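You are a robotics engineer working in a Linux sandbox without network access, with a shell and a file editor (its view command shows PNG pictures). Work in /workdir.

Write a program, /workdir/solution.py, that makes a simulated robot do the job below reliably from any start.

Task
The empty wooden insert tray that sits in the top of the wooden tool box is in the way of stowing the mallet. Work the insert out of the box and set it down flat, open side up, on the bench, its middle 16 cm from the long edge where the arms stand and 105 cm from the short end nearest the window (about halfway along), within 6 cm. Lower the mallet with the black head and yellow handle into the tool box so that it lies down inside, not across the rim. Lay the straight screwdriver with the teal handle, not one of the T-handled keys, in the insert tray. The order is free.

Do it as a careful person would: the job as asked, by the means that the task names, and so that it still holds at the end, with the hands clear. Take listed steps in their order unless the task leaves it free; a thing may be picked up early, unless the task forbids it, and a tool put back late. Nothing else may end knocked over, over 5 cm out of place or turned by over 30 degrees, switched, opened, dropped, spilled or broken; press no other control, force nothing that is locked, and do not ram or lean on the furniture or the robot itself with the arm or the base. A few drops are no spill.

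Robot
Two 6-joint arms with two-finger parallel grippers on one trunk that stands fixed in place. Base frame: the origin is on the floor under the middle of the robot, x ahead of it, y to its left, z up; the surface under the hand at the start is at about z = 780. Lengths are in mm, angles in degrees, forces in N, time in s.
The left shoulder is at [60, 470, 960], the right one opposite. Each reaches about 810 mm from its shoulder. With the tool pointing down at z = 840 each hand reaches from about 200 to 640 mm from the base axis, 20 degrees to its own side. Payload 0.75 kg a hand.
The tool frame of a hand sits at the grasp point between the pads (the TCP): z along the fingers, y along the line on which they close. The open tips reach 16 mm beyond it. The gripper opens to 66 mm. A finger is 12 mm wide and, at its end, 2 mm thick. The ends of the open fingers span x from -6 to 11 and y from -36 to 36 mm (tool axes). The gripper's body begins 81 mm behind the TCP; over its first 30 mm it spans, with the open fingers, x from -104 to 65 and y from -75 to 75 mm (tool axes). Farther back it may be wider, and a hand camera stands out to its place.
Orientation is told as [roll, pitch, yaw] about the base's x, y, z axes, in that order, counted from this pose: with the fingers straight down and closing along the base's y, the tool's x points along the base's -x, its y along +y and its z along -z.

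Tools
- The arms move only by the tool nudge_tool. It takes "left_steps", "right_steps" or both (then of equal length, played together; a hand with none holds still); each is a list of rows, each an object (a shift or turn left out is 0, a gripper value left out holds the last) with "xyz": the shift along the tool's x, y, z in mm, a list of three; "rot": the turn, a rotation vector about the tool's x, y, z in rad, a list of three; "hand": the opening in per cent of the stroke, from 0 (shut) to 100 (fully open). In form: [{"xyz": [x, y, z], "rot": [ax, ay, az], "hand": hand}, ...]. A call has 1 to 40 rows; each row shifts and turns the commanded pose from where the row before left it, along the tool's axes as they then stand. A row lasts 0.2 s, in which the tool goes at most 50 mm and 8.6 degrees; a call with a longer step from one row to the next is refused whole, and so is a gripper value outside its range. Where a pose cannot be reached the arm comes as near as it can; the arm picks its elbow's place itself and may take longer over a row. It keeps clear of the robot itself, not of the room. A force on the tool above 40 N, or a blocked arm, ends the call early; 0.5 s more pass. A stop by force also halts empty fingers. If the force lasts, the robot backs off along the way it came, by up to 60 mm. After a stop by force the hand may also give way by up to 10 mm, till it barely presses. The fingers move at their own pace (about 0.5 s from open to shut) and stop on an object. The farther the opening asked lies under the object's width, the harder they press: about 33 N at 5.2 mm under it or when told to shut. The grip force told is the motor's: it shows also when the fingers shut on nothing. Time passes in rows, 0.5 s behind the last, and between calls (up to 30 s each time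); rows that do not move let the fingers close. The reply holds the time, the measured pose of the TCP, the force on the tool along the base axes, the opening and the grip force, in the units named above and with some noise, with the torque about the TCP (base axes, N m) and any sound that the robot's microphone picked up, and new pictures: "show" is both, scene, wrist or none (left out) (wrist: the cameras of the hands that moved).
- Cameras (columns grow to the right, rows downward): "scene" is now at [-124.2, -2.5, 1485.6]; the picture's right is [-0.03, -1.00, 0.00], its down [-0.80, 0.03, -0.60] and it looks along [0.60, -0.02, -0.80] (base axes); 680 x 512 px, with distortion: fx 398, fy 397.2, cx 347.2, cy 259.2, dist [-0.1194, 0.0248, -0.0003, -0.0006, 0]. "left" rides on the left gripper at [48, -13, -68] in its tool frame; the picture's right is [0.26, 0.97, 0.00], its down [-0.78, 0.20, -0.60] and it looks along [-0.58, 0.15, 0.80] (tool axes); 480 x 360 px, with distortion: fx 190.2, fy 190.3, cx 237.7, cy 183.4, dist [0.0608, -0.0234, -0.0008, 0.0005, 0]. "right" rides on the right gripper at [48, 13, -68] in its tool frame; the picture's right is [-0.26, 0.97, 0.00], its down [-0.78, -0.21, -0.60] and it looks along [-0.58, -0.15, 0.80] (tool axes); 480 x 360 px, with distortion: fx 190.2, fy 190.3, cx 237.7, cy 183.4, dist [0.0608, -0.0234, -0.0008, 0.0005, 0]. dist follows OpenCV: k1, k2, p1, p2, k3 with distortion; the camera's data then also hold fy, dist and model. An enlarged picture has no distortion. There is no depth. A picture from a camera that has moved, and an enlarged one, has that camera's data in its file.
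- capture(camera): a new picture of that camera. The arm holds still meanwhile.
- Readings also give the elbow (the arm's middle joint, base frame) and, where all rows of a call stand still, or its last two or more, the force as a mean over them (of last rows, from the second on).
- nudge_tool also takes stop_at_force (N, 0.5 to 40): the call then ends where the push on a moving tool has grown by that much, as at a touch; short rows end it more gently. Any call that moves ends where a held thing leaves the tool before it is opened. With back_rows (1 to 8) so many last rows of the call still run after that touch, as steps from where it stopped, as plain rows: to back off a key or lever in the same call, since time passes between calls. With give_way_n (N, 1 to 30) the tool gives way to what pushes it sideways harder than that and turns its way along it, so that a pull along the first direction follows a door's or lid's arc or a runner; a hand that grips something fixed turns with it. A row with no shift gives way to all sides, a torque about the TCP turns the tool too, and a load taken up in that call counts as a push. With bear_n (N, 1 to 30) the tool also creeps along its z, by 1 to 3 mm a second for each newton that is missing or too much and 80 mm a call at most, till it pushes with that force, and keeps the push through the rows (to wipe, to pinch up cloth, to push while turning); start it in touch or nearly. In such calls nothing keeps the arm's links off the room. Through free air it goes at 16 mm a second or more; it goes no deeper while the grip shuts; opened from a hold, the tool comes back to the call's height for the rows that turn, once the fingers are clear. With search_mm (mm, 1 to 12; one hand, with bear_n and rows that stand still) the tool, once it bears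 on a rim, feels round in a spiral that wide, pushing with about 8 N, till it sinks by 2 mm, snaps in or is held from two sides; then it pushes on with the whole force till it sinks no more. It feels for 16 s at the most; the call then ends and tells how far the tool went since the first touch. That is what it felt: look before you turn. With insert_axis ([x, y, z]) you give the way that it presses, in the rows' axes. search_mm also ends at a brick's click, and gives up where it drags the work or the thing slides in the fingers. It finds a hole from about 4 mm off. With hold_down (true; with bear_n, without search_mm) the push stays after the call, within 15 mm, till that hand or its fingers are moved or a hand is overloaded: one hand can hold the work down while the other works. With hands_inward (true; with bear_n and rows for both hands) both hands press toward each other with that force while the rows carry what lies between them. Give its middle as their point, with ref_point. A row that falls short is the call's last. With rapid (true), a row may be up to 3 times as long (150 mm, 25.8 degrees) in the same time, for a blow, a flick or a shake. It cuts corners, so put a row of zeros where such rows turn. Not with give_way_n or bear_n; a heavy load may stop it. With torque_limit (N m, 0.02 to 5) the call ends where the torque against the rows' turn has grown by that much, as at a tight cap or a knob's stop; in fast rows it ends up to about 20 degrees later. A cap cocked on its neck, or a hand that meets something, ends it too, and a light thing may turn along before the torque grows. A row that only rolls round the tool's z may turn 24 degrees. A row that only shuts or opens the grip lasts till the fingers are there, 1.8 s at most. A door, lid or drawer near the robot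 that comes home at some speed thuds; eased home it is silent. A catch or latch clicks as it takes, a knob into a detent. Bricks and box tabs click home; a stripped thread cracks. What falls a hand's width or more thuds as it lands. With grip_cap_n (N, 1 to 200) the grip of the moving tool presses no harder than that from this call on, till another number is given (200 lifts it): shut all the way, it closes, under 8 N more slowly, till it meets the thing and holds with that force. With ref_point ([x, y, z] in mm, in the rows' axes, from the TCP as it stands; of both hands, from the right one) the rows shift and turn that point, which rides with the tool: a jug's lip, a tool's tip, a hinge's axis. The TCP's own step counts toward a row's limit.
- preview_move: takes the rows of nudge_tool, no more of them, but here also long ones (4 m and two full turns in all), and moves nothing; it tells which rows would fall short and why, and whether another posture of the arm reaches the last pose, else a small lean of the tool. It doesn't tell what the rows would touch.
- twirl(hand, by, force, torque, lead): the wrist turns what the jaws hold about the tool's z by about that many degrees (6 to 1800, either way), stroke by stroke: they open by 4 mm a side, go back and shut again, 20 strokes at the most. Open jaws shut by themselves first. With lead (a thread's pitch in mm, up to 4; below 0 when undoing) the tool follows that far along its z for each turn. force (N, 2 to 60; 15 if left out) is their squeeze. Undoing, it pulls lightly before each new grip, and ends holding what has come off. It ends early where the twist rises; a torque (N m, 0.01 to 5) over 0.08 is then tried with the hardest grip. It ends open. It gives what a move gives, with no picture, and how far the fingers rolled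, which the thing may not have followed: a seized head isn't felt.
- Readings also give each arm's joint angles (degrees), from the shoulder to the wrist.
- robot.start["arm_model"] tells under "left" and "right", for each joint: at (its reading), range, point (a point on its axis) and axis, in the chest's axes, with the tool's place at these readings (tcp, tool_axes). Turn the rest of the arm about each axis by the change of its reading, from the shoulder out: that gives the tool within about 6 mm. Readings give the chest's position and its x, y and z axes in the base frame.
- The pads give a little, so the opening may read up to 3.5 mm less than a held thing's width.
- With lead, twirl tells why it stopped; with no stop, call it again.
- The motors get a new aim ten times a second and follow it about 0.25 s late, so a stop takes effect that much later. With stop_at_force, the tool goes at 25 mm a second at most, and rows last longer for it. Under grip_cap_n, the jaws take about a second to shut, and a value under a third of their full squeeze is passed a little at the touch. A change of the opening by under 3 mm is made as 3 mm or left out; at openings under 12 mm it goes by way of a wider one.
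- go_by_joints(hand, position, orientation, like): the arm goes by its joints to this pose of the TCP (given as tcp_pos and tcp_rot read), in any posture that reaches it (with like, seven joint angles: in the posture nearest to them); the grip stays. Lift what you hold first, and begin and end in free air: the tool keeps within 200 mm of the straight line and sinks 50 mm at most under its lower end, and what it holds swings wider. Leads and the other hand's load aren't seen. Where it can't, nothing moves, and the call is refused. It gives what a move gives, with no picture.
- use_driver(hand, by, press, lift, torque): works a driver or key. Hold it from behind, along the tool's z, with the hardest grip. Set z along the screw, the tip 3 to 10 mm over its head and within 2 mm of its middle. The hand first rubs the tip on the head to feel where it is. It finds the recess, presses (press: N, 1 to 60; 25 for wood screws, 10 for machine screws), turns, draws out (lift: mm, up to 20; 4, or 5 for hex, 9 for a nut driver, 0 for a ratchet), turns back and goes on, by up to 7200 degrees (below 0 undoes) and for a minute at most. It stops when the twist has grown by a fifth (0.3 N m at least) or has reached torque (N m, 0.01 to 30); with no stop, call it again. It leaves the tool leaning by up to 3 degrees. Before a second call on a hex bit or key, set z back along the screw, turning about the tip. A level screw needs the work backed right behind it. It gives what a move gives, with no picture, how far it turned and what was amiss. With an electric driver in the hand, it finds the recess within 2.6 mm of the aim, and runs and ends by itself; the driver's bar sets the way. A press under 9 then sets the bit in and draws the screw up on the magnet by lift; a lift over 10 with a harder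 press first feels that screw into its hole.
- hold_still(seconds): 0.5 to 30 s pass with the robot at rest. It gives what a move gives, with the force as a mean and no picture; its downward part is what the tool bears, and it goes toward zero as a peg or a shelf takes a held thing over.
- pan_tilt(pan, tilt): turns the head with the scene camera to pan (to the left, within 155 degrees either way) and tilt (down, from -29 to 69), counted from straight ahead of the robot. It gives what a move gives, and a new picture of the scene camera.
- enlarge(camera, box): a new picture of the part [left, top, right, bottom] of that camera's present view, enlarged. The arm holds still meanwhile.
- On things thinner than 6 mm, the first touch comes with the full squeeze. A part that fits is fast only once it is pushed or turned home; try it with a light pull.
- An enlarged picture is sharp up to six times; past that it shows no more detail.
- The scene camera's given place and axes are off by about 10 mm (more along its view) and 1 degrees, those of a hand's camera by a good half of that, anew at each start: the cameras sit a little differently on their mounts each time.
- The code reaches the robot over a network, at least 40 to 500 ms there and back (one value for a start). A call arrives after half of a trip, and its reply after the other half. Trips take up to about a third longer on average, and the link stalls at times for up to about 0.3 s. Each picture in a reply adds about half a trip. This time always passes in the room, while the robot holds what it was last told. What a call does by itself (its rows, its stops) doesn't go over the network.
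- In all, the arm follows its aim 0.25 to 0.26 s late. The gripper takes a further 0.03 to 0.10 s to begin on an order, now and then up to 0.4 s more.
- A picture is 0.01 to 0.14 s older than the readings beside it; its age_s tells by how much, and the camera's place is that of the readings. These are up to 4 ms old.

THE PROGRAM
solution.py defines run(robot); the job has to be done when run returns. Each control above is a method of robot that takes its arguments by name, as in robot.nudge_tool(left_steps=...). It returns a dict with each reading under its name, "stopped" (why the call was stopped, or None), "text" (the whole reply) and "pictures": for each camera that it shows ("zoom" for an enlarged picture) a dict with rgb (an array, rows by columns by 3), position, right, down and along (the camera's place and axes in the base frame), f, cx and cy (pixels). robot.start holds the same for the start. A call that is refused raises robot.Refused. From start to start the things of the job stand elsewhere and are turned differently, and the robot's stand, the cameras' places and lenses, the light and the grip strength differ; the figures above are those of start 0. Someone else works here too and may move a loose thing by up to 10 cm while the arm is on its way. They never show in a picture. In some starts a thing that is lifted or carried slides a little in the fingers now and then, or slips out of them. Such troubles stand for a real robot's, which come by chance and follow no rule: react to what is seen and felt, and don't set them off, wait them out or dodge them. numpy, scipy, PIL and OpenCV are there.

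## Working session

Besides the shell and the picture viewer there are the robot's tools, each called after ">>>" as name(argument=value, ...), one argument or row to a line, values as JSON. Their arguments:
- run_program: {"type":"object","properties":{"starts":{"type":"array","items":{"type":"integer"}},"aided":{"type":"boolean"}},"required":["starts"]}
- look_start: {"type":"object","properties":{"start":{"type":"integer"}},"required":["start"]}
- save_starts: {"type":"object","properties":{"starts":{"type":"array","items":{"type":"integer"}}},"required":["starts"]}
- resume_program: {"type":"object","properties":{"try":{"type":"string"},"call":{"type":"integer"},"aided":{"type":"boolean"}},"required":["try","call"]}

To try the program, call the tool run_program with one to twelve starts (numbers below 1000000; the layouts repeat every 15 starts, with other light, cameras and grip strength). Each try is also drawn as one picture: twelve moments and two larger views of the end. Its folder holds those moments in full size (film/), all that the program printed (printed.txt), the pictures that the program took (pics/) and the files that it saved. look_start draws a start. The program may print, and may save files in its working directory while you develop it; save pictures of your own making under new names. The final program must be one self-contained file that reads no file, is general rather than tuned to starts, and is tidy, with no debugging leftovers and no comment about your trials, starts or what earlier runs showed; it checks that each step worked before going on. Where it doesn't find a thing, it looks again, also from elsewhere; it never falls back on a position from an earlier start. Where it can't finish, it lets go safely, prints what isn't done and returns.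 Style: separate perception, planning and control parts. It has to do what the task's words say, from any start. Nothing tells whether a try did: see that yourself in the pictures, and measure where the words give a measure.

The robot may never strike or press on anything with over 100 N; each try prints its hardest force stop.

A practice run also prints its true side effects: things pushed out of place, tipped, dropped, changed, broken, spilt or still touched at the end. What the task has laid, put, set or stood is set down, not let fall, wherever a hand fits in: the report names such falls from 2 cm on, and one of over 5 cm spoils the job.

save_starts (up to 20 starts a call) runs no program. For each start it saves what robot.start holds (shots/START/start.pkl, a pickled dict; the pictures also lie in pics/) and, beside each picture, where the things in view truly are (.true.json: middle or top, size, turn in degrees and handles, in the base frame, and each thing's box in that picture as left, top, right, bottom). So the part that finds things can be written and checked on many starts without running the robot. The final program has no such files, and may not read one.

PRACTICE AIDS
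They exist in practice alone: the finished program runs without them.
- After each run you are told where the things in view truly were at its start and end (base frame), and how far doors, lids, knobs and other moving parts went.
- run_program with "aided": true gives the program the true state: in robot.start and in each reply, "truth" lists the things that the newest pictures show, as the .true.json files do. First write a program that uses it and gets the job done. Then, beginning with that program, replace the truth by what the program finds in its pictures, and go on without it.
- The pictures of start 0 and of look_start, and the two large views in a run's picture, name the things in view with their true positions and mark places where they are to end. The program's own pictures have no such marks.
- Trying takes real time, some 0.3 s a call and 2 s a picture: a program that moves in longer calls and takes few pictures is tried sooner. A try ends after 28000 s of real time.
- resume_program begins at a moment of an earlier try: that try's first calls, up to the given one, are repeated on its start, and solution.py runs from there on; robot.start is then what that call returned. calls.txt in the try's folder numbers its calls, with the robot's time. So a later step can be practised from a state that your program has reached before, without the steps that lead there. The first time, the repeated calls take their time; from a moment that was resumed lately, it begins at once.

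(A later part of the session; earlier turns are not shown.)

```bash
cd /workdir; cat src/34_tools.py src/36_observer.py
```

```text
# ----------------------------------------------------------------------------
# Perception: the mallet and the screwdriver
# ----------------------------------------------------------------------------

YELLOW, DARK, TEAL = range(3)
TOOL_AREA = ((STAND_FRONT, 920.0), (-760.0, 760.0))


class Silhouette:
    """Spots along the outline of a thing made of painted rods, where its paint should stand out from what is beside it.

    Each rod is (start, end, radius, paint, the ends that stand free).
    """

    def __init__(self, rods):
        rows = []
        for start, end, radius, paint, free_ends in rods:
            start, end = np.array(start, float), np.array(end, float)
            axis, count = unit(end - start), max(1, round(np.linalg.norm(end - start) / 12))
            for share, side, gap in itertools.product((np.arange(count) + 0.5) / count, (-1, 1), (0.25, 0.7)):
                rows.append((*(start + share * (end - start)), *axis, side * radius, 0, side, 0, gap * radius, paint))
            for (way, point), side, gap in itertools.product(((-1, start), (1, end)), (-0.4, 0.4), (0.3, 0.7, 1.3)):
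                bulge = way * radius * (way in free_ends)
                rows.append((*point, *axis, side * radius, bulge, 0, way, gap * min(radius, 12), paint))
        rows = np.array(rows)
        self.centres, self.axes, self.paint = rows[:, :3], rows[:, 3:6], rows[:, 11].astype(int)
        self.side, self.bulge, self.out_side, self.out_along, self.gap = rows[:, 6:11].T[..., None]

    def contrasts(self, view, sight, positions, turns):
        """For each pose and spot, how well the paint stands out (-1 to 1), and whether the spot is in sight."""
        turns = (view.pose.R.T @ turns).transpose(0, 2, 1)
        centres, axes = self.centres @ turns + view.pose.local(positions)[:, None], self.axes @ turns
        rays = unit(centres)
        across = np.cross(axes, rays)
        sine = np.linalg.norm(across, axis=-1, keepdims=True) + 1e-6
        across /= sine
        slant = np.minimum(np.sqrt(np.maximum(1 - sine ** 2, 0)) / sine, 1.5)
        edge = centres + self.side * across + self.bulge * slant * axes
        outward = (self.out_side * across + self.out_along * axes) * np.maximum(self.gap, 1.5 * centres[..., 2:] / view.focal[0])
        values, seen = [], True
        for q in (edge - outward, edge + outward):
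            uv = view.pixels(q)
            seen = seen & view.within(sight, q, uv)
            values.append(view.sample(view.paints, uv)[:, np.arange(len(self.paint)), self.paint])
        step = values[0] - values[1]
        return step / (0.8 + np.abs(step)), seen

    def scores(self, sights, positions, turns):
        """From 0 to 1, how well the thing shows at each pose in some (view, sight) pairs."""
        total, count = 0.0, 0.25 * len(self.paint)
        for view, sight in sights:
            contrast, seen = self.contrasts(view, sight, positions, turns)
            total, count = total + (contrast * seen).sum(axis=1), count + seen.sum(axis=1)
        return total / count

    def fit(self, sights, frame, offset, sigma, rounds=6, count=160):
        """Shifts and turns the frame along its own axes, by about sigma, till the thing at that offset shows best."""
        rng = np.random.default_rng(0)
        sigma = np.array(sigma, float)
        mean, spread = np.zeros(6), np.diag((sigma > 0) * 1.0)
        for _ in range(rounds):
            steps = mean + rng.normal(size=(count, 6)) @ spread.T * (sigma > 0)
            steps[0] = mean
            turns = frame.R @ Rotation.from_rotvec(np.radians((steps * sigma)[:, 3:])).as_matrix()
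            scores = self.scores(sights, frame.apply((steps * sigma)[:, :3]) + turns @ offset.p, turns @ offset.R)
            best = steps[np.argsort(0.003 * (steps ** 2).sum(axis=1) - scores)[:count // 8]]
            mean, spread = best.mean(axis=0), 1.2 * np.linalg.cholesky(np.cov(best.T) + 1e-3 * np.eye(6))
        pose = frame @ Pose.small(mean * sigma) @ offset
        return pose, float(self.scores(sights, pose.p[None], pose.R[None])[0])


def along_x(part, paint, free_ends=()):
    return (part[0], 0, 0), (part[1], 0, 0), part[2], paint, free_ends


class ToolFinder:
    """Finds a tool that lies level: roughly by the paint of its handle, then exactly by its outline."""

    CLEAR_PAINT = 0.28

    def __init__(self, rods, parts, lying, lookalikes):
        self.whole, self.handle, self.lying = Silhouette(rods), Silhouette(rods[:1]), lying
        self.shape, self.lookalikes = Turnery(parts), lookalikes
        start, end, self.radius, self.paint, _ = rods[0]
        self.span = start[0], end[0]
        self.middle = Pose((np.mean(self.span), 0, 0))

    def seeds(self, view, sight, z, count=30):
        """Points on a level, a handle's width apart, that are richest in the handle's paint."""
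        xs, ys = np.meshgrid(np.arange(*TOOL_AREA[0], 3.0), np.arange(*TOOL_AREA[1], 3.0))
        points = np.dstack([xs, ys, np.full_like(xs, z)])
        q = view.pose.local(points)
        uv = view.pixels(q)
        paint = np.tanh(0.4 * view.sample(view.paints, uv)[..., self.paint]) * view.within(sight, q, uv)
        rich = cv2.GaussianBlur(paint, (0, 0), self.radius / 6) - cv2.GaussianBlur(paint, (0, 0), self.radius / 1.2)
        seeds = []
        while len(seeds) < count and rich.max() > 0.06:
            row, column = np.unravel_index(rich.argmax(), rich.shape)
            seeds.append(points[row, column])
            cv2.circle(rich, (int(column), int(row)), 11, 0.0, -1)
        return np.reshape(seeds, (-1, 3))

    def guesses(self, sights, floor):
        """Rough poses, the likeliest first."""
        level = self.lying(0, 0, 0, floor)
        seeds = np.concatenate([self.seeds(*pair, (level @ self.middle).p[2]) for pair in sights])
        yaws = np.arange(0, 180, 6.0)
        spins = np.array([turn(UP, yaw) @ level.R for yaw in yaws])
        options = []
        for seed in seeds:
            yaw = yaws[self.handle.scores(sights, seed - spins @ self.middle.p, spins).argmax()]
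            poses = [self.lying(*(seed - direction(way) * along)[:2], way, floor)
                     for way in (yaw, yaw + 180) for along in np.arange(*self.span, 8.0)]
            scores = self.whole.scores(sights, np.array([p.p for p in poses]), np.array([p.R for p in poses]))
            options.append((scores.max(), poses[scores.argmax()]))
        return [pose for score, pose in sorted(options, key=lambda option: -option[0]) if score > 0.1]

    def refit(self, sights, pose, floor, spread=6.0):
        pose = self.lying(*pose.p[:2], pose.yaw, floor)
        frame = Pose.flat(*(pose @ self.middle).p, pose.yaw)
        return self.whole.fit(sights, frame, frame.inverse() @ pose, (1.5 * spread, spread, 0, 0, 0, 0.7 * spread))

    def search(self, sights, floor):
        """Different (pose, score) pairs, the best first, enough to hold the tool besides its lookalikes."""
        found = []
        for guess in self.guesses(sights, floor):
            if len(found) <= self.lookalikes and all((guess @ self.middle).gap(pose @ self.middle)[0] > 30 for pose, _ in found):
                found.append(self.refit(sights, guess, floor))
        return sorted(found, key=lambda fit: -fit[1])

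    def confirm(self, sights, others, guess, sigma, pivot):
        """Fits the outline in the view that shows most of it; returns the pose, and how well outline and paint show."""
        view, sight = max(sights, key=lambda pair: len(self.shape.shown(pair[0], guess, others)))
        pose, edges = fit_shape([view], self.shape, others, guess, sigma, pivot, 200)
        paint = self.whole.scores([(view, sight)], pose.p[None], pose.R[None])[0]
        return pose, (edges or 0.0) * float(np.clip(paint / self.CLEAR_PAINT, 0, 1))


MALLET_FINDER = ToolFinder([along_x(SHAFT, YELLOW), along_x(GRIP, DARK), along_x(CAP, YELLOW, (1,)),
                            ((0, -HEAD_HALF, 0), (0, HEAD_HALF, 0), HEAD_RADIUS, DARK, (-1, 1))], MALLET_PARTS, lying_mallet, 2)
DRIVER_FINDER = ToolFinder([along_x(HANDLE, TEAL, (-1, 1))], DRIVER_PARTS, lying_driver, 6)
FINDERS = {"mallet": MALLET_FINDER, "screwdriver": DRIVER_FINDER}


def blade_scores(view, sight, positions, turns):
    """From 0 to 1, how clearly a thin rod shows on each stretch of the blade and not past its tip; -1 where it is hidden."""
    line = np.outer(np.r_[np.linspace(BLADE[0] + 3, BLADE[1] - 10, 36), BLADE[1] + np.linspace(10, 28, 9)], (1, 0, 0))
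    q = view.pose.local(line @ turns.transpose(0, 2, 1) + positions[:, None])
    aside = unit(np.cross(q[:, -1:] - q[:, :1], q)) * np.maximum(BLADE[2] + 1.5, 2.0 * q[..., 2:] / view.focal[0])
    left, middle, right = (view.sample(view.shade, view.pixels(q + side * aside)).mean(axis=-1).reshape(-1, 5, 9)
                           for side in (-1, 0, 1))
    one, other = np.median(middle - left, axis=2), np.median(middle - right, axis=2)
    ridge = np.minimum(np.abs(one), np.abs(other)) * (one * other > 0)
    seen = view.within(sight, q, view.pixels(q)).reshape(-1, 5, 9).all(axis=2)
    weakest = np.maximum(np.where(seen, ridge, 1.0)[:, :4].min(axis=1) - (ridge * seen)[:, 4], 0)
    return np.where(seen[:, :4].sum(axis=1) >= 3, weakest / (weakest + 0.05), -1.0)


def with_blade(sights, handle):
    """The pose near a handle's at which handle and blade together show best, and the blade's score there."""
    poses = [handle @ Pose.flat(0, aside, 0, swing) for aside in np.arange(-4, 4.1, 1.0) for swing in np.arange(-20, 20.1, 0.8)]
    positions, turns = np.array([pose.p for pose in poses]), np.array([pose.R for pose in poses])
    blades = np.max([blade_scores(*pair, positions, turns) for pair in sights], axis=0)
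    best = np.argmax(DRIVER_FINDER.whole.scores(sights, positions, turns) + 0.5 * np.maximum(blades, 0))
    return poses[best], float(blades[best])


def weigh_screwdriver(sights, others, handle, known):
    """The screwdriver's pose if a handle is its own, and how much speaks for that; known is its former pose, or None."""
    paint, ways = DRIVER_FINDER.whole.scores(sights, handle.p[None], handle.R[None])[0], []
    for way in (0, 180):
        guess, blade = with_blade(sights, handle @ Pose.flat(0, 0, 0, way))
        pose, edges = DRIVER_FINDER.confirm(sights, others, guess, (5, 3, 0, 0, 0, 2.5), guess @ Pose((30, 0, 0)))
        distance, angle = guess.gap(known) if known else (np.inf, np.inf)
        alike, hidden = distance < 130 and angle < 45, blade < 0
        rank = (edges or 0.6) + 0.5 * (0.25 if hidden else blade) + 0.15 * alike
        evidence = paint + 0.7 * max(blade - 0.55, 0) + 0.14 * (distance + angle < 35 and (hidden or blade > 0.25))
        ways.append((rank, hidden and not alike, pose if edges else guess, evidence))
    _, _, pose, evidence = max(ways, key=lambda way: way[0])
    return pose, None if all(way[1] for way in ways) else evidence


# ----------------------------------------------------------------------------
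# Perception: keeping the scene and the cameras' errors up to date
# ----------------------------------------------------------------------------

HEAD_ERROR = (10, 10, 20, 1, 1, 1)
MOUNT_ERROR = (4, 4, 4, 0.5, 0.5, 0.5)
HAND_ERROR, HAND_DRIFT = (8, 8, 8, 3, 3, 3), (3, 3, 3, 1.5, 1.5, 1.5)
LYING_DRIFT = (6, 6, 0, 0, 0, 2)
FAINT_PAINT, CLEAR_MALLET, SURE_MALLET, CLEAR_DRIVER = 0.22, 0.48, 0.65, 0.59
TELLING_SCALE = 0.55  # pixels per mm


class Observer:
    """Turns the robot's replies into views, and views into the poses of the things."""

    def __init__(self, models, scene):
        self.models, self.scene = models, scene
        self.head_error = Pose()

    def view(self, reply, camera):
        screens = list(STAND_BLOCKS)
        for side, model in self.models.items():
            screens += model.fingers(reply) + (model.links(reply) if side != camera else [])
        picture = reply["pictures"][camera]
        if camera == "scene":
            return View(picture, told_pose(picture) @ self.head_error, screens)
        return View(picture, self.models[camera].tool(reply) @ self.models[camera].camera, screens)

    def enlarged(self, view, picture):
        """The view of an enlarged part of a view of the head's camera."""
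        told = view.pose @ self.head_error.inverse()
        return View(picture, view.pose @ told.inverse() @ told_pose(picture), placed(view.screens, view.pose))

    def landmarks(self, view, held=()):
        """The edges of the box and the tray that show in a view."""
        blocks = self.scene.blocks() + list(held)
        return np.concatenate([visible_pieces(view, self.scene.poses[name].apply(pieces), Pose(), blocks)
                               for name, pieces in (("box", BOX.pieces), ("tray", TRAY.pieces)) if name in self.scene.poses])

    def calibrate_mount(self, side, replies):
        """Finds where a hand's camera sits by its pictures of the fingers."""
        model = self.models[side]
        measures = [(self.view(reply, side),
                     lambda x, p=edge_pieces(finger_edges(side, model.opening(reply)), 8): model.camera.led(Pose.small(x)).local(p))
                    for reply in replies]
        x, score, _ = fit_edges(measures, MOUNT_ERROR, 300)
        if score > GOOD_FIT:
            model.camera = model.camera.led(Pose.small(x))

    def calibrate_hand(self, side, reply, sigma=HAND_DRIFT, held=()):
        """Finds where a hand truly is by what its camera sees of the box and the tray; tells whether it could."""
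        model, view = self.models[side], self.view(reply, side)
        tool, pieces = model.tool(reply), self.landmarks(view, held)
        if len(pieces) < 12:
            return False
        x, score, _ = fit_edges([(view, lambda x: (tool @ Pose.small(x) @ model.camera).local(pieces))], sigma, 400)
        if score > GOOD_FIT:
            model.correct(reply, tool @ Pose.small(x))
        return score > GOOD_FIT

    def calibrate_head(self, reply, box_sigma):
        """Fits the error of the head's camera along with the box's pose; returns how well the edges fit."""
        view, box = self.view(reply, "scene"), self.scene.poses["box"]
        pieces = box.local(self.landmarks(view))
        if len(pieces) < 30:
            return 0.0

        def moved(x):
            return box @ Pose.flat(x[6], x[7], 0, x[8])

        x, score, _ = fit_edges([(view, lambda x: (view.pose @ Pose.small(x)).local(moved(x).apply(pieces)))],
                                (*HEAD_ERROR, *box_sigma), 400)
        self.head_error = self.head_error @ Pose.small(x)
        self.scene.move("box", moved(x))
        return score

    def calibrate(self, reply, start):
        """Finds the box in a reply's head picture, and by it the errors of that camera and of the hands."""
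        trials = []
        for guess in box_guesses([self.view(reply, "scene")]):
            self.head_error, self.scene.poses = Pose(), {"box": guess}
            trials.append((self.calibrate_head(reply, (15, 15, 2)), self.head_error, self.scene.poses))
        score, self.head_error, self.scene.poses = max(trials, key=lambda trial: trial[0])
        if score < 0.45:
            self.head_error, self.scene.poses = Pose(), {}
            return False
        self.locate_tray([self.view(reply, "scene")])
        self.calibrate_head(reply, (5, 5, 0.5))
        offsets = [self.models[side].tool(start).p - read_pose(start, side).p
                   for side in SIDES if self.calibrate_hand(side, start, HAND_ERROR)]
        if offsets:
            shift = np.sum(offsets, axis=0) / (len(offsets) + 0.2) * [1, 1, 0]
            self.scene.move("box", self.scene.poses["box"].shifted(-shift))
            self.calibrate_head(reply, (0.1, 0.1, 0.5))
            for model in self.models.values():
                model.offset = np.zeros(3)
                self.calibrate_hand(model.side, start, HAND_DRIFT)
        return True

    def locate(self, name, views, held=()):
        """Brings a thing's pose up to date; tells whether it was seen. Held blocks may hide parts of it."""
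        method = {"box": self.locate_box, "tray": self.locate_tray, "mallet": self.locate_mallet,
                  "screwdriver": self.locate_screwdriver}[name]
        return method(views, list(held))

    def locate_box(self, views, held=()):
        def fit(guess, sigma):
            self.scene.move("box", guess)
            return fit_shape(views, BOX, self.scene.blocks("box") + list(held), guess, sigma)

        known = self.scene.poses["box"]
        box = best_fit([fit(known, LYING_DRIFT)], 0.62) or best_fit(
            [fit(guess, (12, 12, 0, 0, 0, 2)) for guess in [known] + box_guesses(views)], 0.5)
        self.scene.move("box", box or known)
        return box is not None

    def locate_tray(self, views, held=()):
        others = self.scene.blocks("tray") + list(held)

        def fit(guesses, sigma=LYING_DRIFT, least=GOOD_FIT):
            return best_fit([fit_shape(views, TRAY, others, guess, sigma) for guess in guesses if guess], least)

        tray = None
        if "tray" in self.scene.poses and not self.scene.tray_seated:
            tray = fit([self.scene.poses["tray"]])
        tray = (tray or fit([find_seated_tray(views, self.scene.poses["box"])], (1, 3, 0, 0, 0, 0.4), 0.45)
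                or fit(tray_guesses(views, others)))
        if tray:
            self.scene.poses["tray"] = tray
        return tray is not None

    def sights(self, name, views, held=()):
        blocks = [block.grown(1.5) for block in self.scene.blocks(name) + list(held)]
        return [(view, view.sight(blocks)) for view in views]

    def candidates(self, name, sights):
        """Different poses that a tool may have by its paint, each on the floor under it, the likeliest first."""
        finder, found = FINDERS[name], []
        rough = [self.scene.poses[name]] if name in self.scene.poses else []
        for floor in [BENCH_Z] + ([self.scene.poses["tray"].p[2] + TRAY_WALL] if self.scene.tray_seated else []):
            rough += [pose for pose, _ in finder.search(sights, floor)]
        fits = [finder.refit(sights, pose, self.scene.floor_under((pose @ finder.middle).p), 4.0) for pose in rough]
        for pose, score in sorted(fits, key=lambda fit: -fit[1]):
            if score > FAINT_PAINT and all(sum(pose.gap(other)) > 25 for other in found):
                found.append(pose)
        return found

    def suspects(self, name, view):
        """The middles of the handles of what might be a tool in a view."""
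        return [(pose @ FINDERS[name].middle).p for pose in self.candidates(name, self.sights(name, [view]))]

    def fit_mallet(self, views, held, sigma, pivot=None):
        """The mallet's pose, free by sigma about the pivot or else its middle; None if it doesn't show."""
        sights, others = self.sights("mallet", views, held), self.scene.blocks("mallet") + list(held)

        def confirm(guess):
            return MALLET_FINDER.confirm(sights, others, guess, sigma, Pose(pivot or (guess @ MALLET_FINDER.middle).p))

        known = [self.scene.poses["mallet"]] if "mallet" in self.scene.poses else []
        rough = best_fit([confirm(guess) for guess in known + self.candidates("mallet", sights)[:3]], 0.3)
        least = SURE_MALLET if self.scene.lies_in("mallet", "box") else CLEAR_MALLET
        return rough and best_fit([confirm(rough @ Pose((along, 0, 0))) for along in (0, -12, 12)], least)

    def locate_mallet(self, views, held=()):
        mallet = self.fit_mallet(views, held, LYING_DRIFT)
        if mallet:
            self.scene.poses["mallet"] = mallet
        return mallet is not None

    def locate_by_hand(self, name, side, reply):
        """Finds a tool with a hand's camera alone. What keeps the mallet from lying flat on the bench is that hand's error."""
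        view, tool = self.view(reply, side), self.models[side].tool(reply)
        if name != "mallet":
            return self.locate(name, [view])
        mallet = self.fit_mallet([view], (), HAND_ERROR, tuple(tool.p))
        if mallet and not self.scene.holds("box", mallet.p, BOX_WALL):
            level = lying_mallet(0, 0, mallet.yaw)
            motion = Pose(tool.p, level.R @ mallet.R.T) @ Pose(-tool.p)
            motion = motion.shifted(UP * (level.p[2] - motion.apply(mallet.p)[2]))
            distance, angle = tool.gap(motion @ tool)
            if distance > 25 or angle > 12:
                return False
            self.models[side].correct(reply, motion @ tool)
            mallet = motion @ mallet
        if mallet:
            self.scene.poses["mallet"] = mallet
        return mallet is not None

    def locate_screwdriver(self, views, held=()):
        """Tells the screwdriver from the keys by its handle's outline, seen from near, and by the blade in line with it."""
        sights, others = self.sights("screwdriver", views, held), self.scene.blocks("screwdriver") + list(held)
        known = self.scene.poses.get("screwdriver")
        driver = best_fit([weigh_screwdriver(sights, others, handle, known) for handle in self.candidates("screwdriver", sights)
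                           if max(view.scale(handle.p) for view in views) > TELLING_SCALE], CLEAR_DRIVER)
        if driver:
            self.scene.poses["screwdriver"] = driver
        return driver is not None

    def held_tray(self, views, tool, held):
        """Where the held tray is in the tool frame, starting from where it is thought to be."""
        fit = fit_shape(views, TRAY, self.scene.blocks("tray"), tool @ held, (6, 4, 6, 3, 4, 1.5), starts=300)
        return tool.inverse() @ (best_fit([fit], 0.45) or tool @ held)

    def held_tool(self, name, views, tool, held):
        """Where a held tool is in the tool frame, and the hand's true pose, by views from the head and from that hand.

        A tool can slide between the pads and swing about the line on which they close. The hand's camera
        tells how it may lie; the head's camera decides between these, and shows the hand's error.
        """
        finder, others, before = FINDERS[name], self.scene.blocks(name), tool @ held
        pinch = Pose(before.apply(held.inverse().p * [1, 0, 0]), tool.R)
        sights, shaft = self.sights(name, views[:1]), Pose(tool.p, before.R)

        def surprise(start, end):
            distance, angle = pinch.gap(end @ start.inverse() @ pinch)
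            return 0.006 * distance + 0.004 * angle

        fits = [fit_shape(views[1:], finder.shape, others, before, (2, 1, 2, 2, 1.5, 1.5), pinch)]
        for swing, slide in itertools.product(range(-30, 31, 10), (0, -12, 12)):
            guess = pinch @ Pose(R=turn([0, 1, 0], swing)) @ pinch.inverse() @ before @ Pose((slide, 0, 0))
            fits.append(fit_shape(views[1:], finder.shape, others, guess, (5, 0.7, 3, 2, 3, 1), pinch, 100))
        fits = [(pose, score - surprise(before, pose)) for pose, score in fits if score] + [(before, 0.45)]
        options = []
        for pose, score in fits[:1] + sorted(fits, key=lambda fit: -fit[1]):
            if len(options) < 4 and all(sum(pose.gap(option[1])) > 8 for option in options):
                seen, clarity = finder.confirm(sights, others, pose, (5, 5, 5, 0, 2, 3), shaft)
                clarity = clarity - surprise(pose, seen)
                options.append((score + max(clarity, 0.3) + 0.1 * (not options), pose, seen if clarity > 0.5 else pose))
        _, pose, seen = max(options, key=lambda option: option[0])
        return tool.inverse() @ pose, seen @ pose.inverse() @ tool
```

```bash
cd /workdir; cat src/50_kinematics.py src/60_grasps.py
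```

```text
# ----------------------------------------------------------------------------
# Planning: reach, clearance and routes
# ----------------------------------------------------------------------------

AMPLE_REACH, LIFTING_REACH = 75.0, 125.0  # reach to spare, in general and for lifting the mallet


class Track:
    """Tool poses at short steps along straight legs through the given poses."""

    def __init__(self, poses, mm=20.0, degrees=8.0):
        points, turns = [poses[0].p[None]], [poses[0].R[None]]
        for a, b in zip(poses, poses[1:]):
            spin = Rotation.from_matrix(a.R.T @ b.R).as_rotvec()
            count = int(np.ceil(max(np.linalg.norm(b.p - a.p) / mm, np.degrees(np.linalg.norm(spin)) / degrees, 1e-6)))
            shares = np.arange(1, count + 1)[:, None] / count
            points.append(a.p + shares * (b.p - a.p))
            turns.append(a.R @ Rotation.from_rotvec(shares * spin).as_matrix())
        self.p, self.R = np.concatenate(points), np.concatenate(turns)

    def poses(self):
        return [Pose(p, R) for p, R in zip(self.p, self.R)]

    def carry(self, points):
        return points @ self.R.transpose(0, 2, 1) + self.p[:, None]


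class Room:
    """Tells how much room an arm has along a track: 1 is ample, 0 is touching or out of reach.

    Walls are kept clear of by everything. Fingers and load may touch the close blocks, and the rest
    of the arm may come nearer to these than to walls.
    """

    AMPLE_GAP, AMPLE_TRAVEL = 25.0, 10.0
    PALM = skin(PALM_BLOCKS, 22)
    FOREARM_SHARES = np.linspace(0, 1, 11)[:, None]
    FOREARM_RADII = np.array([40, 40, 40, 40, 38, 26, 26, 26, 50, 55, 55])

    def __init__(self, model, walls, close=(), opening=STROKE, load=None, ample_reach=AMPLE_REACH):
        self.model, self.walls, self.close, self.ample_reach = model, list(walls), list(close), ample_reach
        self.soft = skin(finger_blocks(opening), 25)
        if load is not None:
            self.soft = np.concatenate([self.soft, load])

    def reach(self, track):
        _, _, spare, travel = self.model.posture(track)
        return np.minimum(spare / self.ample_reach, travel / self.AMPLE_TRAVEL)

    def gap(self, track):
        elbows, wrists, _, _ = self.model.posture(track)
        forearm = wrists[:, None] + self.FOREARM_SHARES * (elbows - wrists)[:, None]
        palm = track.carry(self.PALM)
        hand = np.concatenate([palm, track.carry(self.soft)], axis=1)
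        return np.min([self.nearest(self.walls, hand), 2 * self.nearest(self.close, palm),
                       self.nearest(self.walls + self.close, forearm, self.FOREARM_RADII)], axis=0)

    @staticmethod
    def nearest(blocks, points, radii=0.0):
        gap = np.full(len(points), 100.0)
        middle = points.mean(axis=1)
        extent = np.linalg.norm(points - middle[:, None], axis=2).max(axis=1) + np.max(radii)
        for block in blocks:
            near = block.distance(middle) - extent < np.minimum(gap, 50)
            if near.any():
                gap[near] = np.minimum(gap[near], (block.distance(points[near]) - radii).min(axis=1))
        return gap

    def ease(self, poses, wanted=-np.inf):
        """The least room on the way through the poses; an upper bound of it once it falls below wanted."""
        track = Track(poses)
        reach = min(1.0, self.reach(track).min())
        return reach if reach <= max(wanted, 0) else reach * min(1.0, self.gap(track).min() / self.AMPLE_GAP)


def leaning_tool(position, yaw, pitch=0.0, roll=0.0):
    """A tool pose with its x toward yaw; pitch leans the wrist that way, roll leans it sideways."""
    return Pose(position, turn(UP, yaw + 180) @ turn([1, 0, 0], roll) @ turn([0, 1, 0], -pitch) @ TOOL_DOWN)


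def backed(tool, distance):
    return tool.shifted(-distance * tool.R[:, 2])


def plan_route(room, start, goal, clearance, count):
    """Poses from start to goal that keep clear and stay high, turning the tool mainly about the vertical."""
    rng = np.random.default_rng(1)
    ends = Track([start, goal], 1e4, 360.0)
    end_gaps, least_reach = room.gap(ends) - 3, min(0.4, room.reach(ends).min() - 0.05)

    def cost(a, b):
        track = Track([a, b], 30.0, 12.0)
        reach = room.reach(track)
        if reach.min() < least_reach:
            return np.inf
        gap = room.gap(track)
        least_gap = (end_gaps + 0.2 * np.linalg.norm(track.p[:, None] - ends.p, axis=2)).min(axis=1)
        if (gap < np.minimum(least_gap, clearance)).any():
            return np.inf
        unease = (np.maximum(0, 1 - gap / 45) ** 2 * 12 + np.maximum(0, 1 - reach) ** 2 * 4
                  + np.clip((BENCH_Z + 200 - track.p[:, 2]) / 200, 0, 1) * 3)
        return length(a, b) * (1 + unease.mean())

    def length(a, b):
        distance, angle = a.gap(b)
        return np.hypot(distance, 1.5 * angle) + 15

    if cost(start, goal) < (8.0 if start.gap(goal)[0] < 160 else 1.15) * length(start, goal):
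        return [start, goal]
    nodes = [start, goal]
    for _ in range(count * 12):
        base = nodes[rng.integers(2)]
        inward = (room.model.shoulder - base.p) * [1, 1, 0]
        if rng.random() < 0.4:
            position, spin = base.p + inward * rng.uniform(0, 0.3) + UP * rng.uniform(10, 200), rng.normal(0, 10)
        else:
            position = start.p + rng.random() * (goal.p - start.p) + inward * rng.uniform(0, 0.35) + rng.normal(0, 50, 3)
            position[2], spin = rng.uniform(BENCH_Z + 100, BENCH_Z + 340), rng.uniform(-180, 180)
        node = Pose(position, turn(UP, spin) @ base.R)
        if room.ease([node], 0.45) > 0.45:
            nodes.append(node)
            if len(nodes) == count:
                break
    costs = np.array([[length(a, b) for b in nodes] for a in nodes])
    known = np.zeros(costs.shape, bool)
    for _ in range(1500):
        total, before = dijkstra(costs, indices=0, return_predecessors=True)
        if not np.isfinite(total[1]):
            return None
        path = [1]
        while path[0] != 0:
            path.insert(0, before[path[0]])
        unknown = [(i, j) for i, j in zip(path, path[1:]) if not known[i, j]]
        if not unknown:
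            return [nodes[i] for i in path]
        for i, j in unknown:
            costs[i, j] = costs[j, i] = cost(nodes[i], nodes[j])
            known[i, j] = known[j, i] = True
    return None


# ----------------------------------------------------------------------------
# Planning: how to take each thing and where to put it
# ----------------------------------------------------------------------------

LEAST_EASE = 0.2
FINGER_ROOM = 62.0
WORK_WIDTH = 1120.0  # the stretch of the bench before the robot over which the hands move
BALANCE = 54.0  # along the mallet's handle
LANE, HANDY_AHEAD = 250.0, 80.0  # the mallet lies handy in a lane along the box's end, a little beyond the box's middle
FAR_LEANS = [lean for lean in itertools.product(range(-48, 49, 8), repeat=2) if np.hypot(*lean) < 58]
BENCH_BLOCK = Block((-2000, -2000, BENCH_Z - 100), (2000, 2000, BENCH_Z))


@dataclass
class Pick:
    """A grip: the jaws come in opened so far from that distance, shut at tool and then carry the thing by shift.

    The thing then has the pose held in the tool frame. A thin part does not show in the jaws' opening.
    """
    tool: Pose
    held: Pose
    opening: float
    distance: float
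    shift: np.ndarray
    cost: float
    thin: bool = False

    @property
    def ready(self):
        return backed(self.tool, self.distance)

    @property
    def carried(self):
        return self.tool.shifted(self.shift)


@dataclass
class Place:
    """Poses of the thing: above its place, and at rest."""
    above: Pose
    rest: Pose
    cost: float


def pinching(point, yaw, pitch, roll, opening, floor):
    """A leaning tool with its lowest fingertip on the floor and the middle of its pads on either side of the point."""
    tool = leaning_tool(point, yaw, pitch, roll)
    tool = tool.shifted(UP * (floor - tool.apply(fingertips(opening))[:, 2].min()))
    pinch = tool.apply((PAD_MIDDLE, 0, 0))
    pinch += tool.R[:, 2] * (pinch[2] - point[2]) / -tool.R[2, 2]
    return tool.shifted((point - pinch) * [1, 1, 0])


def tray_picks(scene, offsets=(0,)):
    """Pinches on a wall, so far from its middle, with the tool leaning along that wall."""
    tray = scene.poses["tray"]
    rise = max(45.0, BENCH_Z + BOX_HEIGHT + 28 - tray.p[2]) if scene.tray_seated else 45.0
    for side, offset, flip, pitch in itertools.product(range(4), offsets, (0, 180), range(-35, 36, 5)):
        middle = direction(90 * side) * (TRAY_HALF[side % 2] - TRAY_WALL / 2) + direction(90 * side + 90) * offset
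        tool = pinching(middle + (TRAY_WALL + TRAY_HEIGHT) / 2 * UP, 90 * side + 90 + flip, pitch, 0, 0, TRAY_WALL)
        cost = 0.004 * abs(pitch) + 0.002 * abs(offset) + 0.03 * (side % 2 == 0) + 0.05 * (tray.R @ tool.R[:, 0] @ (1, 0, 0) > 0.5)
        yield Pick(tray @ tool, tool.inverse(), 40.0, 55.0, rise * UP, cost)


def tray_slide(scene):
    """How far the seated tray must slide along the ledges to leave finger room at the end that faces its goal."""
    box = scene.poses["box"]
    toward = np.sign(box.local(scene.tray_goal)[1])
    room = BOX_INNER[1] - TRAY_HALF[1] - toward * box.local(scene.poses["tray"].p)[1]
    return -toward * max(FINGER_ROOM - room, 0.0) * box.R[:, 1]


def tray_pulls(scene, shift):
    for pick in tray_picks(scene, (0, -25, 25, -45, 45, -60, 60)):
        yield replace(pick, shift=shift)


def best_shift(scene, name, cost):
    """Of the shifts over the bench that bring a thing up against nothing, the one with the lowest cost."""
    points, walls = scene.poses[name].apply(skin(SHAPES[name], 12)), scene.blocks(name) + STAND_BLOCKS
    shifts = [direction(way) * length for way in range(0, 360, 15) for length in (25, 40, 55, 75, 100)]
    for shift in sorted(shifts + [np.zeros(3)], key=cost):
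        gaps = Room.nearest(walls, points + np.linspace(0, 1, 11)[:, None, None] * shift)
        if gaps.min() > min(gaps[0] - 2, 12):
            return shift


def crowding(handle, blocks):
    """How much room the blocks take from fingers that are to grip the screwdriver's handle at that pose."""
    return max(0.0, FINGER_ROOM - 12 - Room.nearest(blocks, handle.apply(skin(DRIVER_BLOCKS[:1], 12))[None])[0])


def tray_aside(scene):
    """The shift that takes the tray away from the screwdriver, and little from its goal."""
    tray, driver = scene.poses["tray"], scene.poses["screwdriver"]
    return best_shift(scene, "tray", lambda shift: crowding(driver, placed(TRAY_BLOCKS, tray.shifted(shift)))
                      + 0.3 * np.linalg.norm(tray.p + shift - scene.tray_goal) + 0.1 * np.linalg.norm(shift))


def tray_places(scene, held):
    """Near the goal, and leaving the fingers room beside a screwdriver that lies close."""
    goal, yaw = scene.tray_goal, scene.bench.yaw
    offsets = [(x, y) for x in (-24, -12, 0, 12, 24) for y in (-24, -12, 0, 12, 24) if np.hypot(x, y) < 36]
    for (x, y), quarter in itertools.product(offsets, range(4)):
        rest = Pose(goal + scene.bench.R @ (x, y, 0), turn(UP, yaw + 90 * quarter))
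        cost = (np.hypot(x, y) / 60) ** 2 + 0.1 * abs(wrap(rest.yaw - scene.poses["tray"].yaw)) / 90
        if "screwdriver" in scene.poses and not scene.lies_in("screwdriver", "tray"):
            cost += 0.01 * max(0.0, 60 - TRAY_BLOCKS[0].placed(rest).distance(scene.poses["screwdriver"].p))
        yield Place(rest.shifted(60 * UP), rest, cost)


def mallet_pinches(scene, alongs, skews, leans, opening, shift):
    """Pinches on the mallet's handle that keep the fingers off its head."""
    mallet, fingers = scene.poses["mallet"], skin(finger_blocks(opening), 8)
    for along, flip, skew, (pitch, roll) in itertools.product(alongs, (0, 180), skews, leans):
        tool = pinching(mallet.apply((along, 0, 0)), mallet.yaw + flip + skew, pitch, roll, opening, mallet.p[2] - HEAD_RADIUS)
        x, y, z = mallet.local(tool.apply(fingers)).T
        gap = np.maximum(np.hypot(x, z) - HEAD_RADIUS, np.abs(y) - HEAD_HALF).min()
        if gap > 2:
            cost = 0.003 * abs(pitch) + 0.00008 * roll ** 2 + 0.008 * abs(skew) + 0.03 * max(0.0, 7 - gap)
            yield along, Pick(tool, tool.inverse() @ mallet, opening, 70.0, shift, cost)


def mallet_picks(scene):
    """Grips near the mallet's balance point that fit into the box."""
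    leans = [(pitch, 0) for pitch in range(-35, 36, 5)]
    for along, pick in mallet_pinches(scene, (BALANCE, BALANCE + 4, BALANCE + 9), (0,), leans, 62.0, 40.0 * UP):
        yield replace(pick, cost=pick.cost + 0.015 * (along - BALANCE))


def mallet_slide(scene):
    """The shift that brings the mallet nearest to lying handy, keeping it clear and within a lane along the box's end."""
    box, mallet = scene.poses["box"], scene.poses["mallet"]
    grip, points = mallet.apply((BALANCE, 0, 0)), mallet.apply(skin(MALLET_BLOCKS, 25))
    side = np.sign(box.local(grip)[1])
    full = (box.apply((HANDY_AHEAD, side * (BOX_HALF[1] + LANE / 2), 0)) - grip) * [1, 1, 0]
    full[0] = min(0.0, max(full[0], STAND_FRONT + 40 - points[:, 0].min()))
    shifts = [full * (x, y, 0) for x, y in itertools.product(np.linspace(0, 1, 9), repeat=2)]
    for shift in sorted(shifts, key=lambda shift: np.linalg.norm(full - shift)):
        way = points + np.linspace(0, 1, 20)[:, None, None] * shift
        gaps, out = Room.nearest(scene.blocks("mallet"), way), (side * box.local(way)[..., 1]).max(axis=1)
        if gaps.min() > min(gaps[0] - 4, 25) and out[-1] <= max(out[0] + 4, BOX_HALF[1] + LANE):
            return shift
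    return np.zeros(3)


def mallet_pulls(scene, shift):
    """Grips for drawing the mallet over the bench. As it is not lifted, they may lean far and lie anywhere on the handle."""
    for along, pick in mallet_pinches(scene, (BALANCE, 64, 80, 150, 220), (0, -12, 12, -25, 25), FAR_LEANS, 44.0, shift):
        yield replace(pick, cost=pick.cost + 0.002 * (along - BALANCE))


def mallet_places(scene, held):
    """Lengthwise in the box; where the reach is short the head dips in first."""
    box = scene.poses["box"]
    middle = (CAP[1] - HEAD_RADIUS) / 2
    for end, shift, across, dip, skew in itertools.product((90, -90), (0, 8, -8), (0, -10), (0, 10, 20, 30), (0, -6, 6)):
        head = direction(end) * shift + (across, 0, 0) - direction(end + skew) * middle
        rest = box @ lying_mallet(head[0], head[1], end + skew, BOX_FLOOR)
        above = Pose(rest.p, rest.R @ turn([0, 1, 0], -dip - MALLET_DROOP))
        above.p[2] = box.p[2] + BOX_HEIGHT + HEAD_RADIUS + 25
        yield Place(above, rest, 0.004 * (abs(shift) + abs(across) + dip + 2 * abs(skew)))


def driver_pinches(scene, alongs, skews, leans, shift):
    """Pinches on the screwdriver; jaws that come in askew turn it as they shut."""
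    driver = scene.poses["screwdriver"]
    for along, flip, skew, (pitch, roll) in itertools.product(alongs, (0, 180), skews, leans):
        point, on_blade = driver.apply((along, 0, 0)), along > HANDLE[1]
        opening = 22.0 if on_blade else 46.0 if roll == 0 else 36.0
        tool = pinching(point, driver.yaw + flip + skew, pitch, roll, opening, driver.p[2] - HANDLE[2])
        turned = Pose(point - direction(driver.yaw + skew) * along, turn(UP, driver.yaw + skew))
        cost = 0.003 * abs(pitch) + 0.0009 * roll ** 2 + 0.00025 * skew ** 2 + 0.004 * abs(along - 6)
        yield Pick(tool, tool.inverse() @ turned, opening, 60.0, shift, cost, on_blade)


def driver_picks(scene):
    leans = list(itertools.product(range(-40, 41, 10), (0, -10, 10, -18, 18)))
    return driver_pinches(scene, (6, -18, 22), (0, -15, 15, -30, 30), leans, 40.0 * UP)


def driver_slide(scene):
    """The shift that brings the screwdriver near the tray and yet leaves it free."""
    driver, blocks = scene.poses["screwdriver"], scene.blocks("screwdriver")
    return best_shift(scene, "screwdriver", lambda shift: crowding(driver.shifted(shift), blocks)
                      + 0.2 * np.linalg.norm(driver.p + shift - scene.tray_goal) + 0.1 * np.linalg.norm(shift))


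def driver_pulls(scene, shift):
    """Grips for drawing the screwdriver over the bench, also by its blade."""
    leans = list(itertools.product(range(-56, 57, 8), (0, -10, 10, -20, 20)))
    return driver_pinches(scene, (-22, 22, 65, 100), (0, -20, 20), leans, shift)


def driver_places(scene, held):
    tray = scene.poses["tray"]
    middle = (BLADE[1] + HANDLE[0]) / 2
    for yaw, shift in itertools.product(range(0, 360, 15), (0, 15, -15)):
        origin = direction(yaw) * (shift - middle)
        rest = tray @ lying_driver(origin[0], origin[1], yaw, TRAY_WALL)
        yield Place(rest.shifted(50 * UP), rest, 0.003 * abs(shift) + 0.001 * abs(wrap(yaw - 45, 90)))


class Chances:
    """Points over the bench, each weighted by the chance that a missing thing lies there."""

    def __init__(self, scene, name, head, shoulders):
        self.blocks, self.hints = scene.blocks(name), []
        points = np.array([(x, y, BENCH_Z + 20) for x in range(220, 820, 30) for y in range(-600, 600, 30)], float)
        self.points = points[np.min([np.linalg.norm(points - shoulder, axis=1) for shoulder in shoulders], axis=0) < 740]
        unseen = ~head.shows(self.points, self.blocks) & ~np.array([scene.holds("box", point, 25) for point in self.points])
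        self.weights = 0.15 + 0.6 * unseen

    def hint(self, point, spread, weight):
        """Adds weight around a point, unless that has been done before."""
        if all(np.linalg.norm(point - hint) > 40 for hint in self.hints):
            self.hints.append(point)
            cloud = (*point[:2], BENCH_Z + 20) + np.random.default_rng(0).normal(0, (spread, spread, 0), (80, 3))
            self.points, self.weights = np.concatenate([self.points, cloud]), np.r_[self.weights, np.full(80, weight / 80)]

    def rule_out(self, view):
        self.weights = self.weights * (1 - 0.85 * view.clarity(self.points, self.blocks))


class Planner:
    """Chooses grips, places, viewpoints and routes for one arm."""

    def __init__(self, model, scene):
        self.model, self.scene = model, scene

    def surroundings(self, name, at):
        """Splits what surrounds a thing at a place into walls, and surfaces that it may rest on."""
        walls, close = list(STAND_BLOCKS), [BENCH_BLOCK]
        for other, pose in self.scene.others(name).items():
            blocks = placed(SHAPES[other], pose)
            if other in ("box", "tray") and self.scene.holds(other, at.p):
                close.append(blocks.pop(0))
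            walls += blocks
        return walls, close

    @staticmethod
    def load(name, held):
        return held.apply(skin(SHAPES[name], 25))

    def pick_ease(self, name, pick, wanted):
        walls, close = self.surroundings(name, self.scene.poses[name])
        thing = placed(SHAPES[name], self.scene.poses[name])
        inside = [block for other in self.scene.contents(name) for block in placed(SHAPES[other], self.scene.poses[other])]
        ease = Room(self.model, walls + inside, close + thing, pick.opening).ease([pick.ready, pick.tool], wanted)
        if ease <= wanted:
            return ease
        lifts = pick.shift[2] > 0
        room = Room(self.model, walls, close, pick.opening, ample_reach=LIFTING_REACH if lifts and name == "mallet" else AMPLE_REACH)
        return min(ease, room.ease([pick.tool, pick.carried] + ([] if lifts else [backed(pick.carried, pick.distance)]), wanted))

    def winding(self, start, goal):
        """The cost of the wrist's roll between two tool poses, which has to go the long way round its end stop."""
        first, last = (self.model.joints(tool.p[None], tool.R[None])[0][0, -1] for tool in (start, goal))
        return 0.002 * max(0.0, abs(last - first) - 130)

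    def best_place(self, name, held, places, start, limit=np.inf, per_mm=0.0):
        """The place with the lowest price for a tool that starts at that pose, and that price; lack of room counts toward it."""
        best, load, grip = None, self.load(name, held), held.inverse()
        rooms = {}
        for place in sorted(places(self.scene, held), key=lambda place: place.cost):
            cost = place.cost + per_mm * sum(start.gap(place.above @ grip))
            cost += self.winding(start, place.above @ grip) if cost < limit else 0.0
            if cost >= limit:
                continue
            key = tuple(self.scene.holds(case, place.rest.p) for case in ("box", "tray"))
            if key not in rooms:
                rooms[key] = Room(self.model, *self.surroundings(name, place.rest), 40.0, load)
            wanted = max(LEAST_EASE, 1 + cost - limit)
            ease = rooms[key].ease([place.above @ grip, place.rest @ grip], wanted)
            if ease > wanted:
                best, limit = place, cost + 1 - ease
        return best, limit

    def best_pick(self, name, picks, places=None, near=None):
        """The grip that best serves both taking the thing and putting it in one of the places, and its price."""
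        options = []
        reach_only = Room(self.model, [])
        for pick in picks(self.scene):
            reach = min(1.0, reach_only.reach(Track([pick.ready, pick.tool, pick.carried], 100.0)).min())
            cost = pick.cost + (0.0 if near is None else 0.002 * sum(near.gap(pick.ready)))
            if reach > LEAST_EASE:
                options.append((cost + 1 - reach, cost, pick))
        best, limit, tried = None, np.inf, 0
        for bound, cost, pick in sorted(options, key=lambda option: option[0]):
            if bound >= limit or tried > (15 if best else 60):
                break
            ease = self.pick_ease(name, pick, max(LEAST_EASE, 1 + cost - limit))
            price = cost + 1 - ease
            if ease <= LEAST_EASE or price >= limit:
                continue
            tried += 1
            place, extra = self.best_place(name, pick.held, places, pick.carried, limit - price) if places else (True, 0.0)
            if place:
                best, limit = pick, price + extra
        return best, limit

    def route(self, start, goal, opening, name=None, held=None):
        """A way between two tool poses; name and held tell what is carried."""
        walls = STAND_BLOCKS + [BENCH_BLOCK] + self.scene.blocks(name)
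        room = Room(self.model, walls, (), opening, held and self.load(name, held))
        return plan_route(room, start, goal, 18.0, 90) or plan_route(room, start, goal, 8.0, 150)

    def viewpoint(self, view, points, weights):
        """The tool pose from which the hand's camera, which took that view, sees the points best, and its worth."""
        room, blocks = Room(self.model, STAND_BLOCKS + self.scene.blocks()), self.scene.blocks()
        camera = copy.copy(view)
        camera.screens = [block.grown(4) for block in placed(finger_blocks(STROKE), self.model.camera.inverse())]
        best, most = None, 0.0
        for way, reach, height, spin, pitch in itertools.product(
                range(-60, 61, 15), (300, 400, 480, 550), (200, 280), (-60, 0, 60, 140, -140), (0, 20)):
            position = self.model.shoulder * [1, 1, 0] + direction(way) * reach + (BENCH_Z + height) * UP
            tool = leaning_tool(position, way + 180, pitch) @ Pose.flat(0, 0, 0, spin)
            if abs(position[1]) > WORK_WIDTH / 2 or room.reach(Track([tool]))[0] < 0.6:
                continue
            camera.pose = tool @ self.model.camera
            worth = weights @ camera.clarity(points, blocks) * (1 - 0.001 * abs(spin))
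            if worth > most and room.gap(Track([tool]))[0] > 50:
                best, most = tool, worth
        return best, most
```

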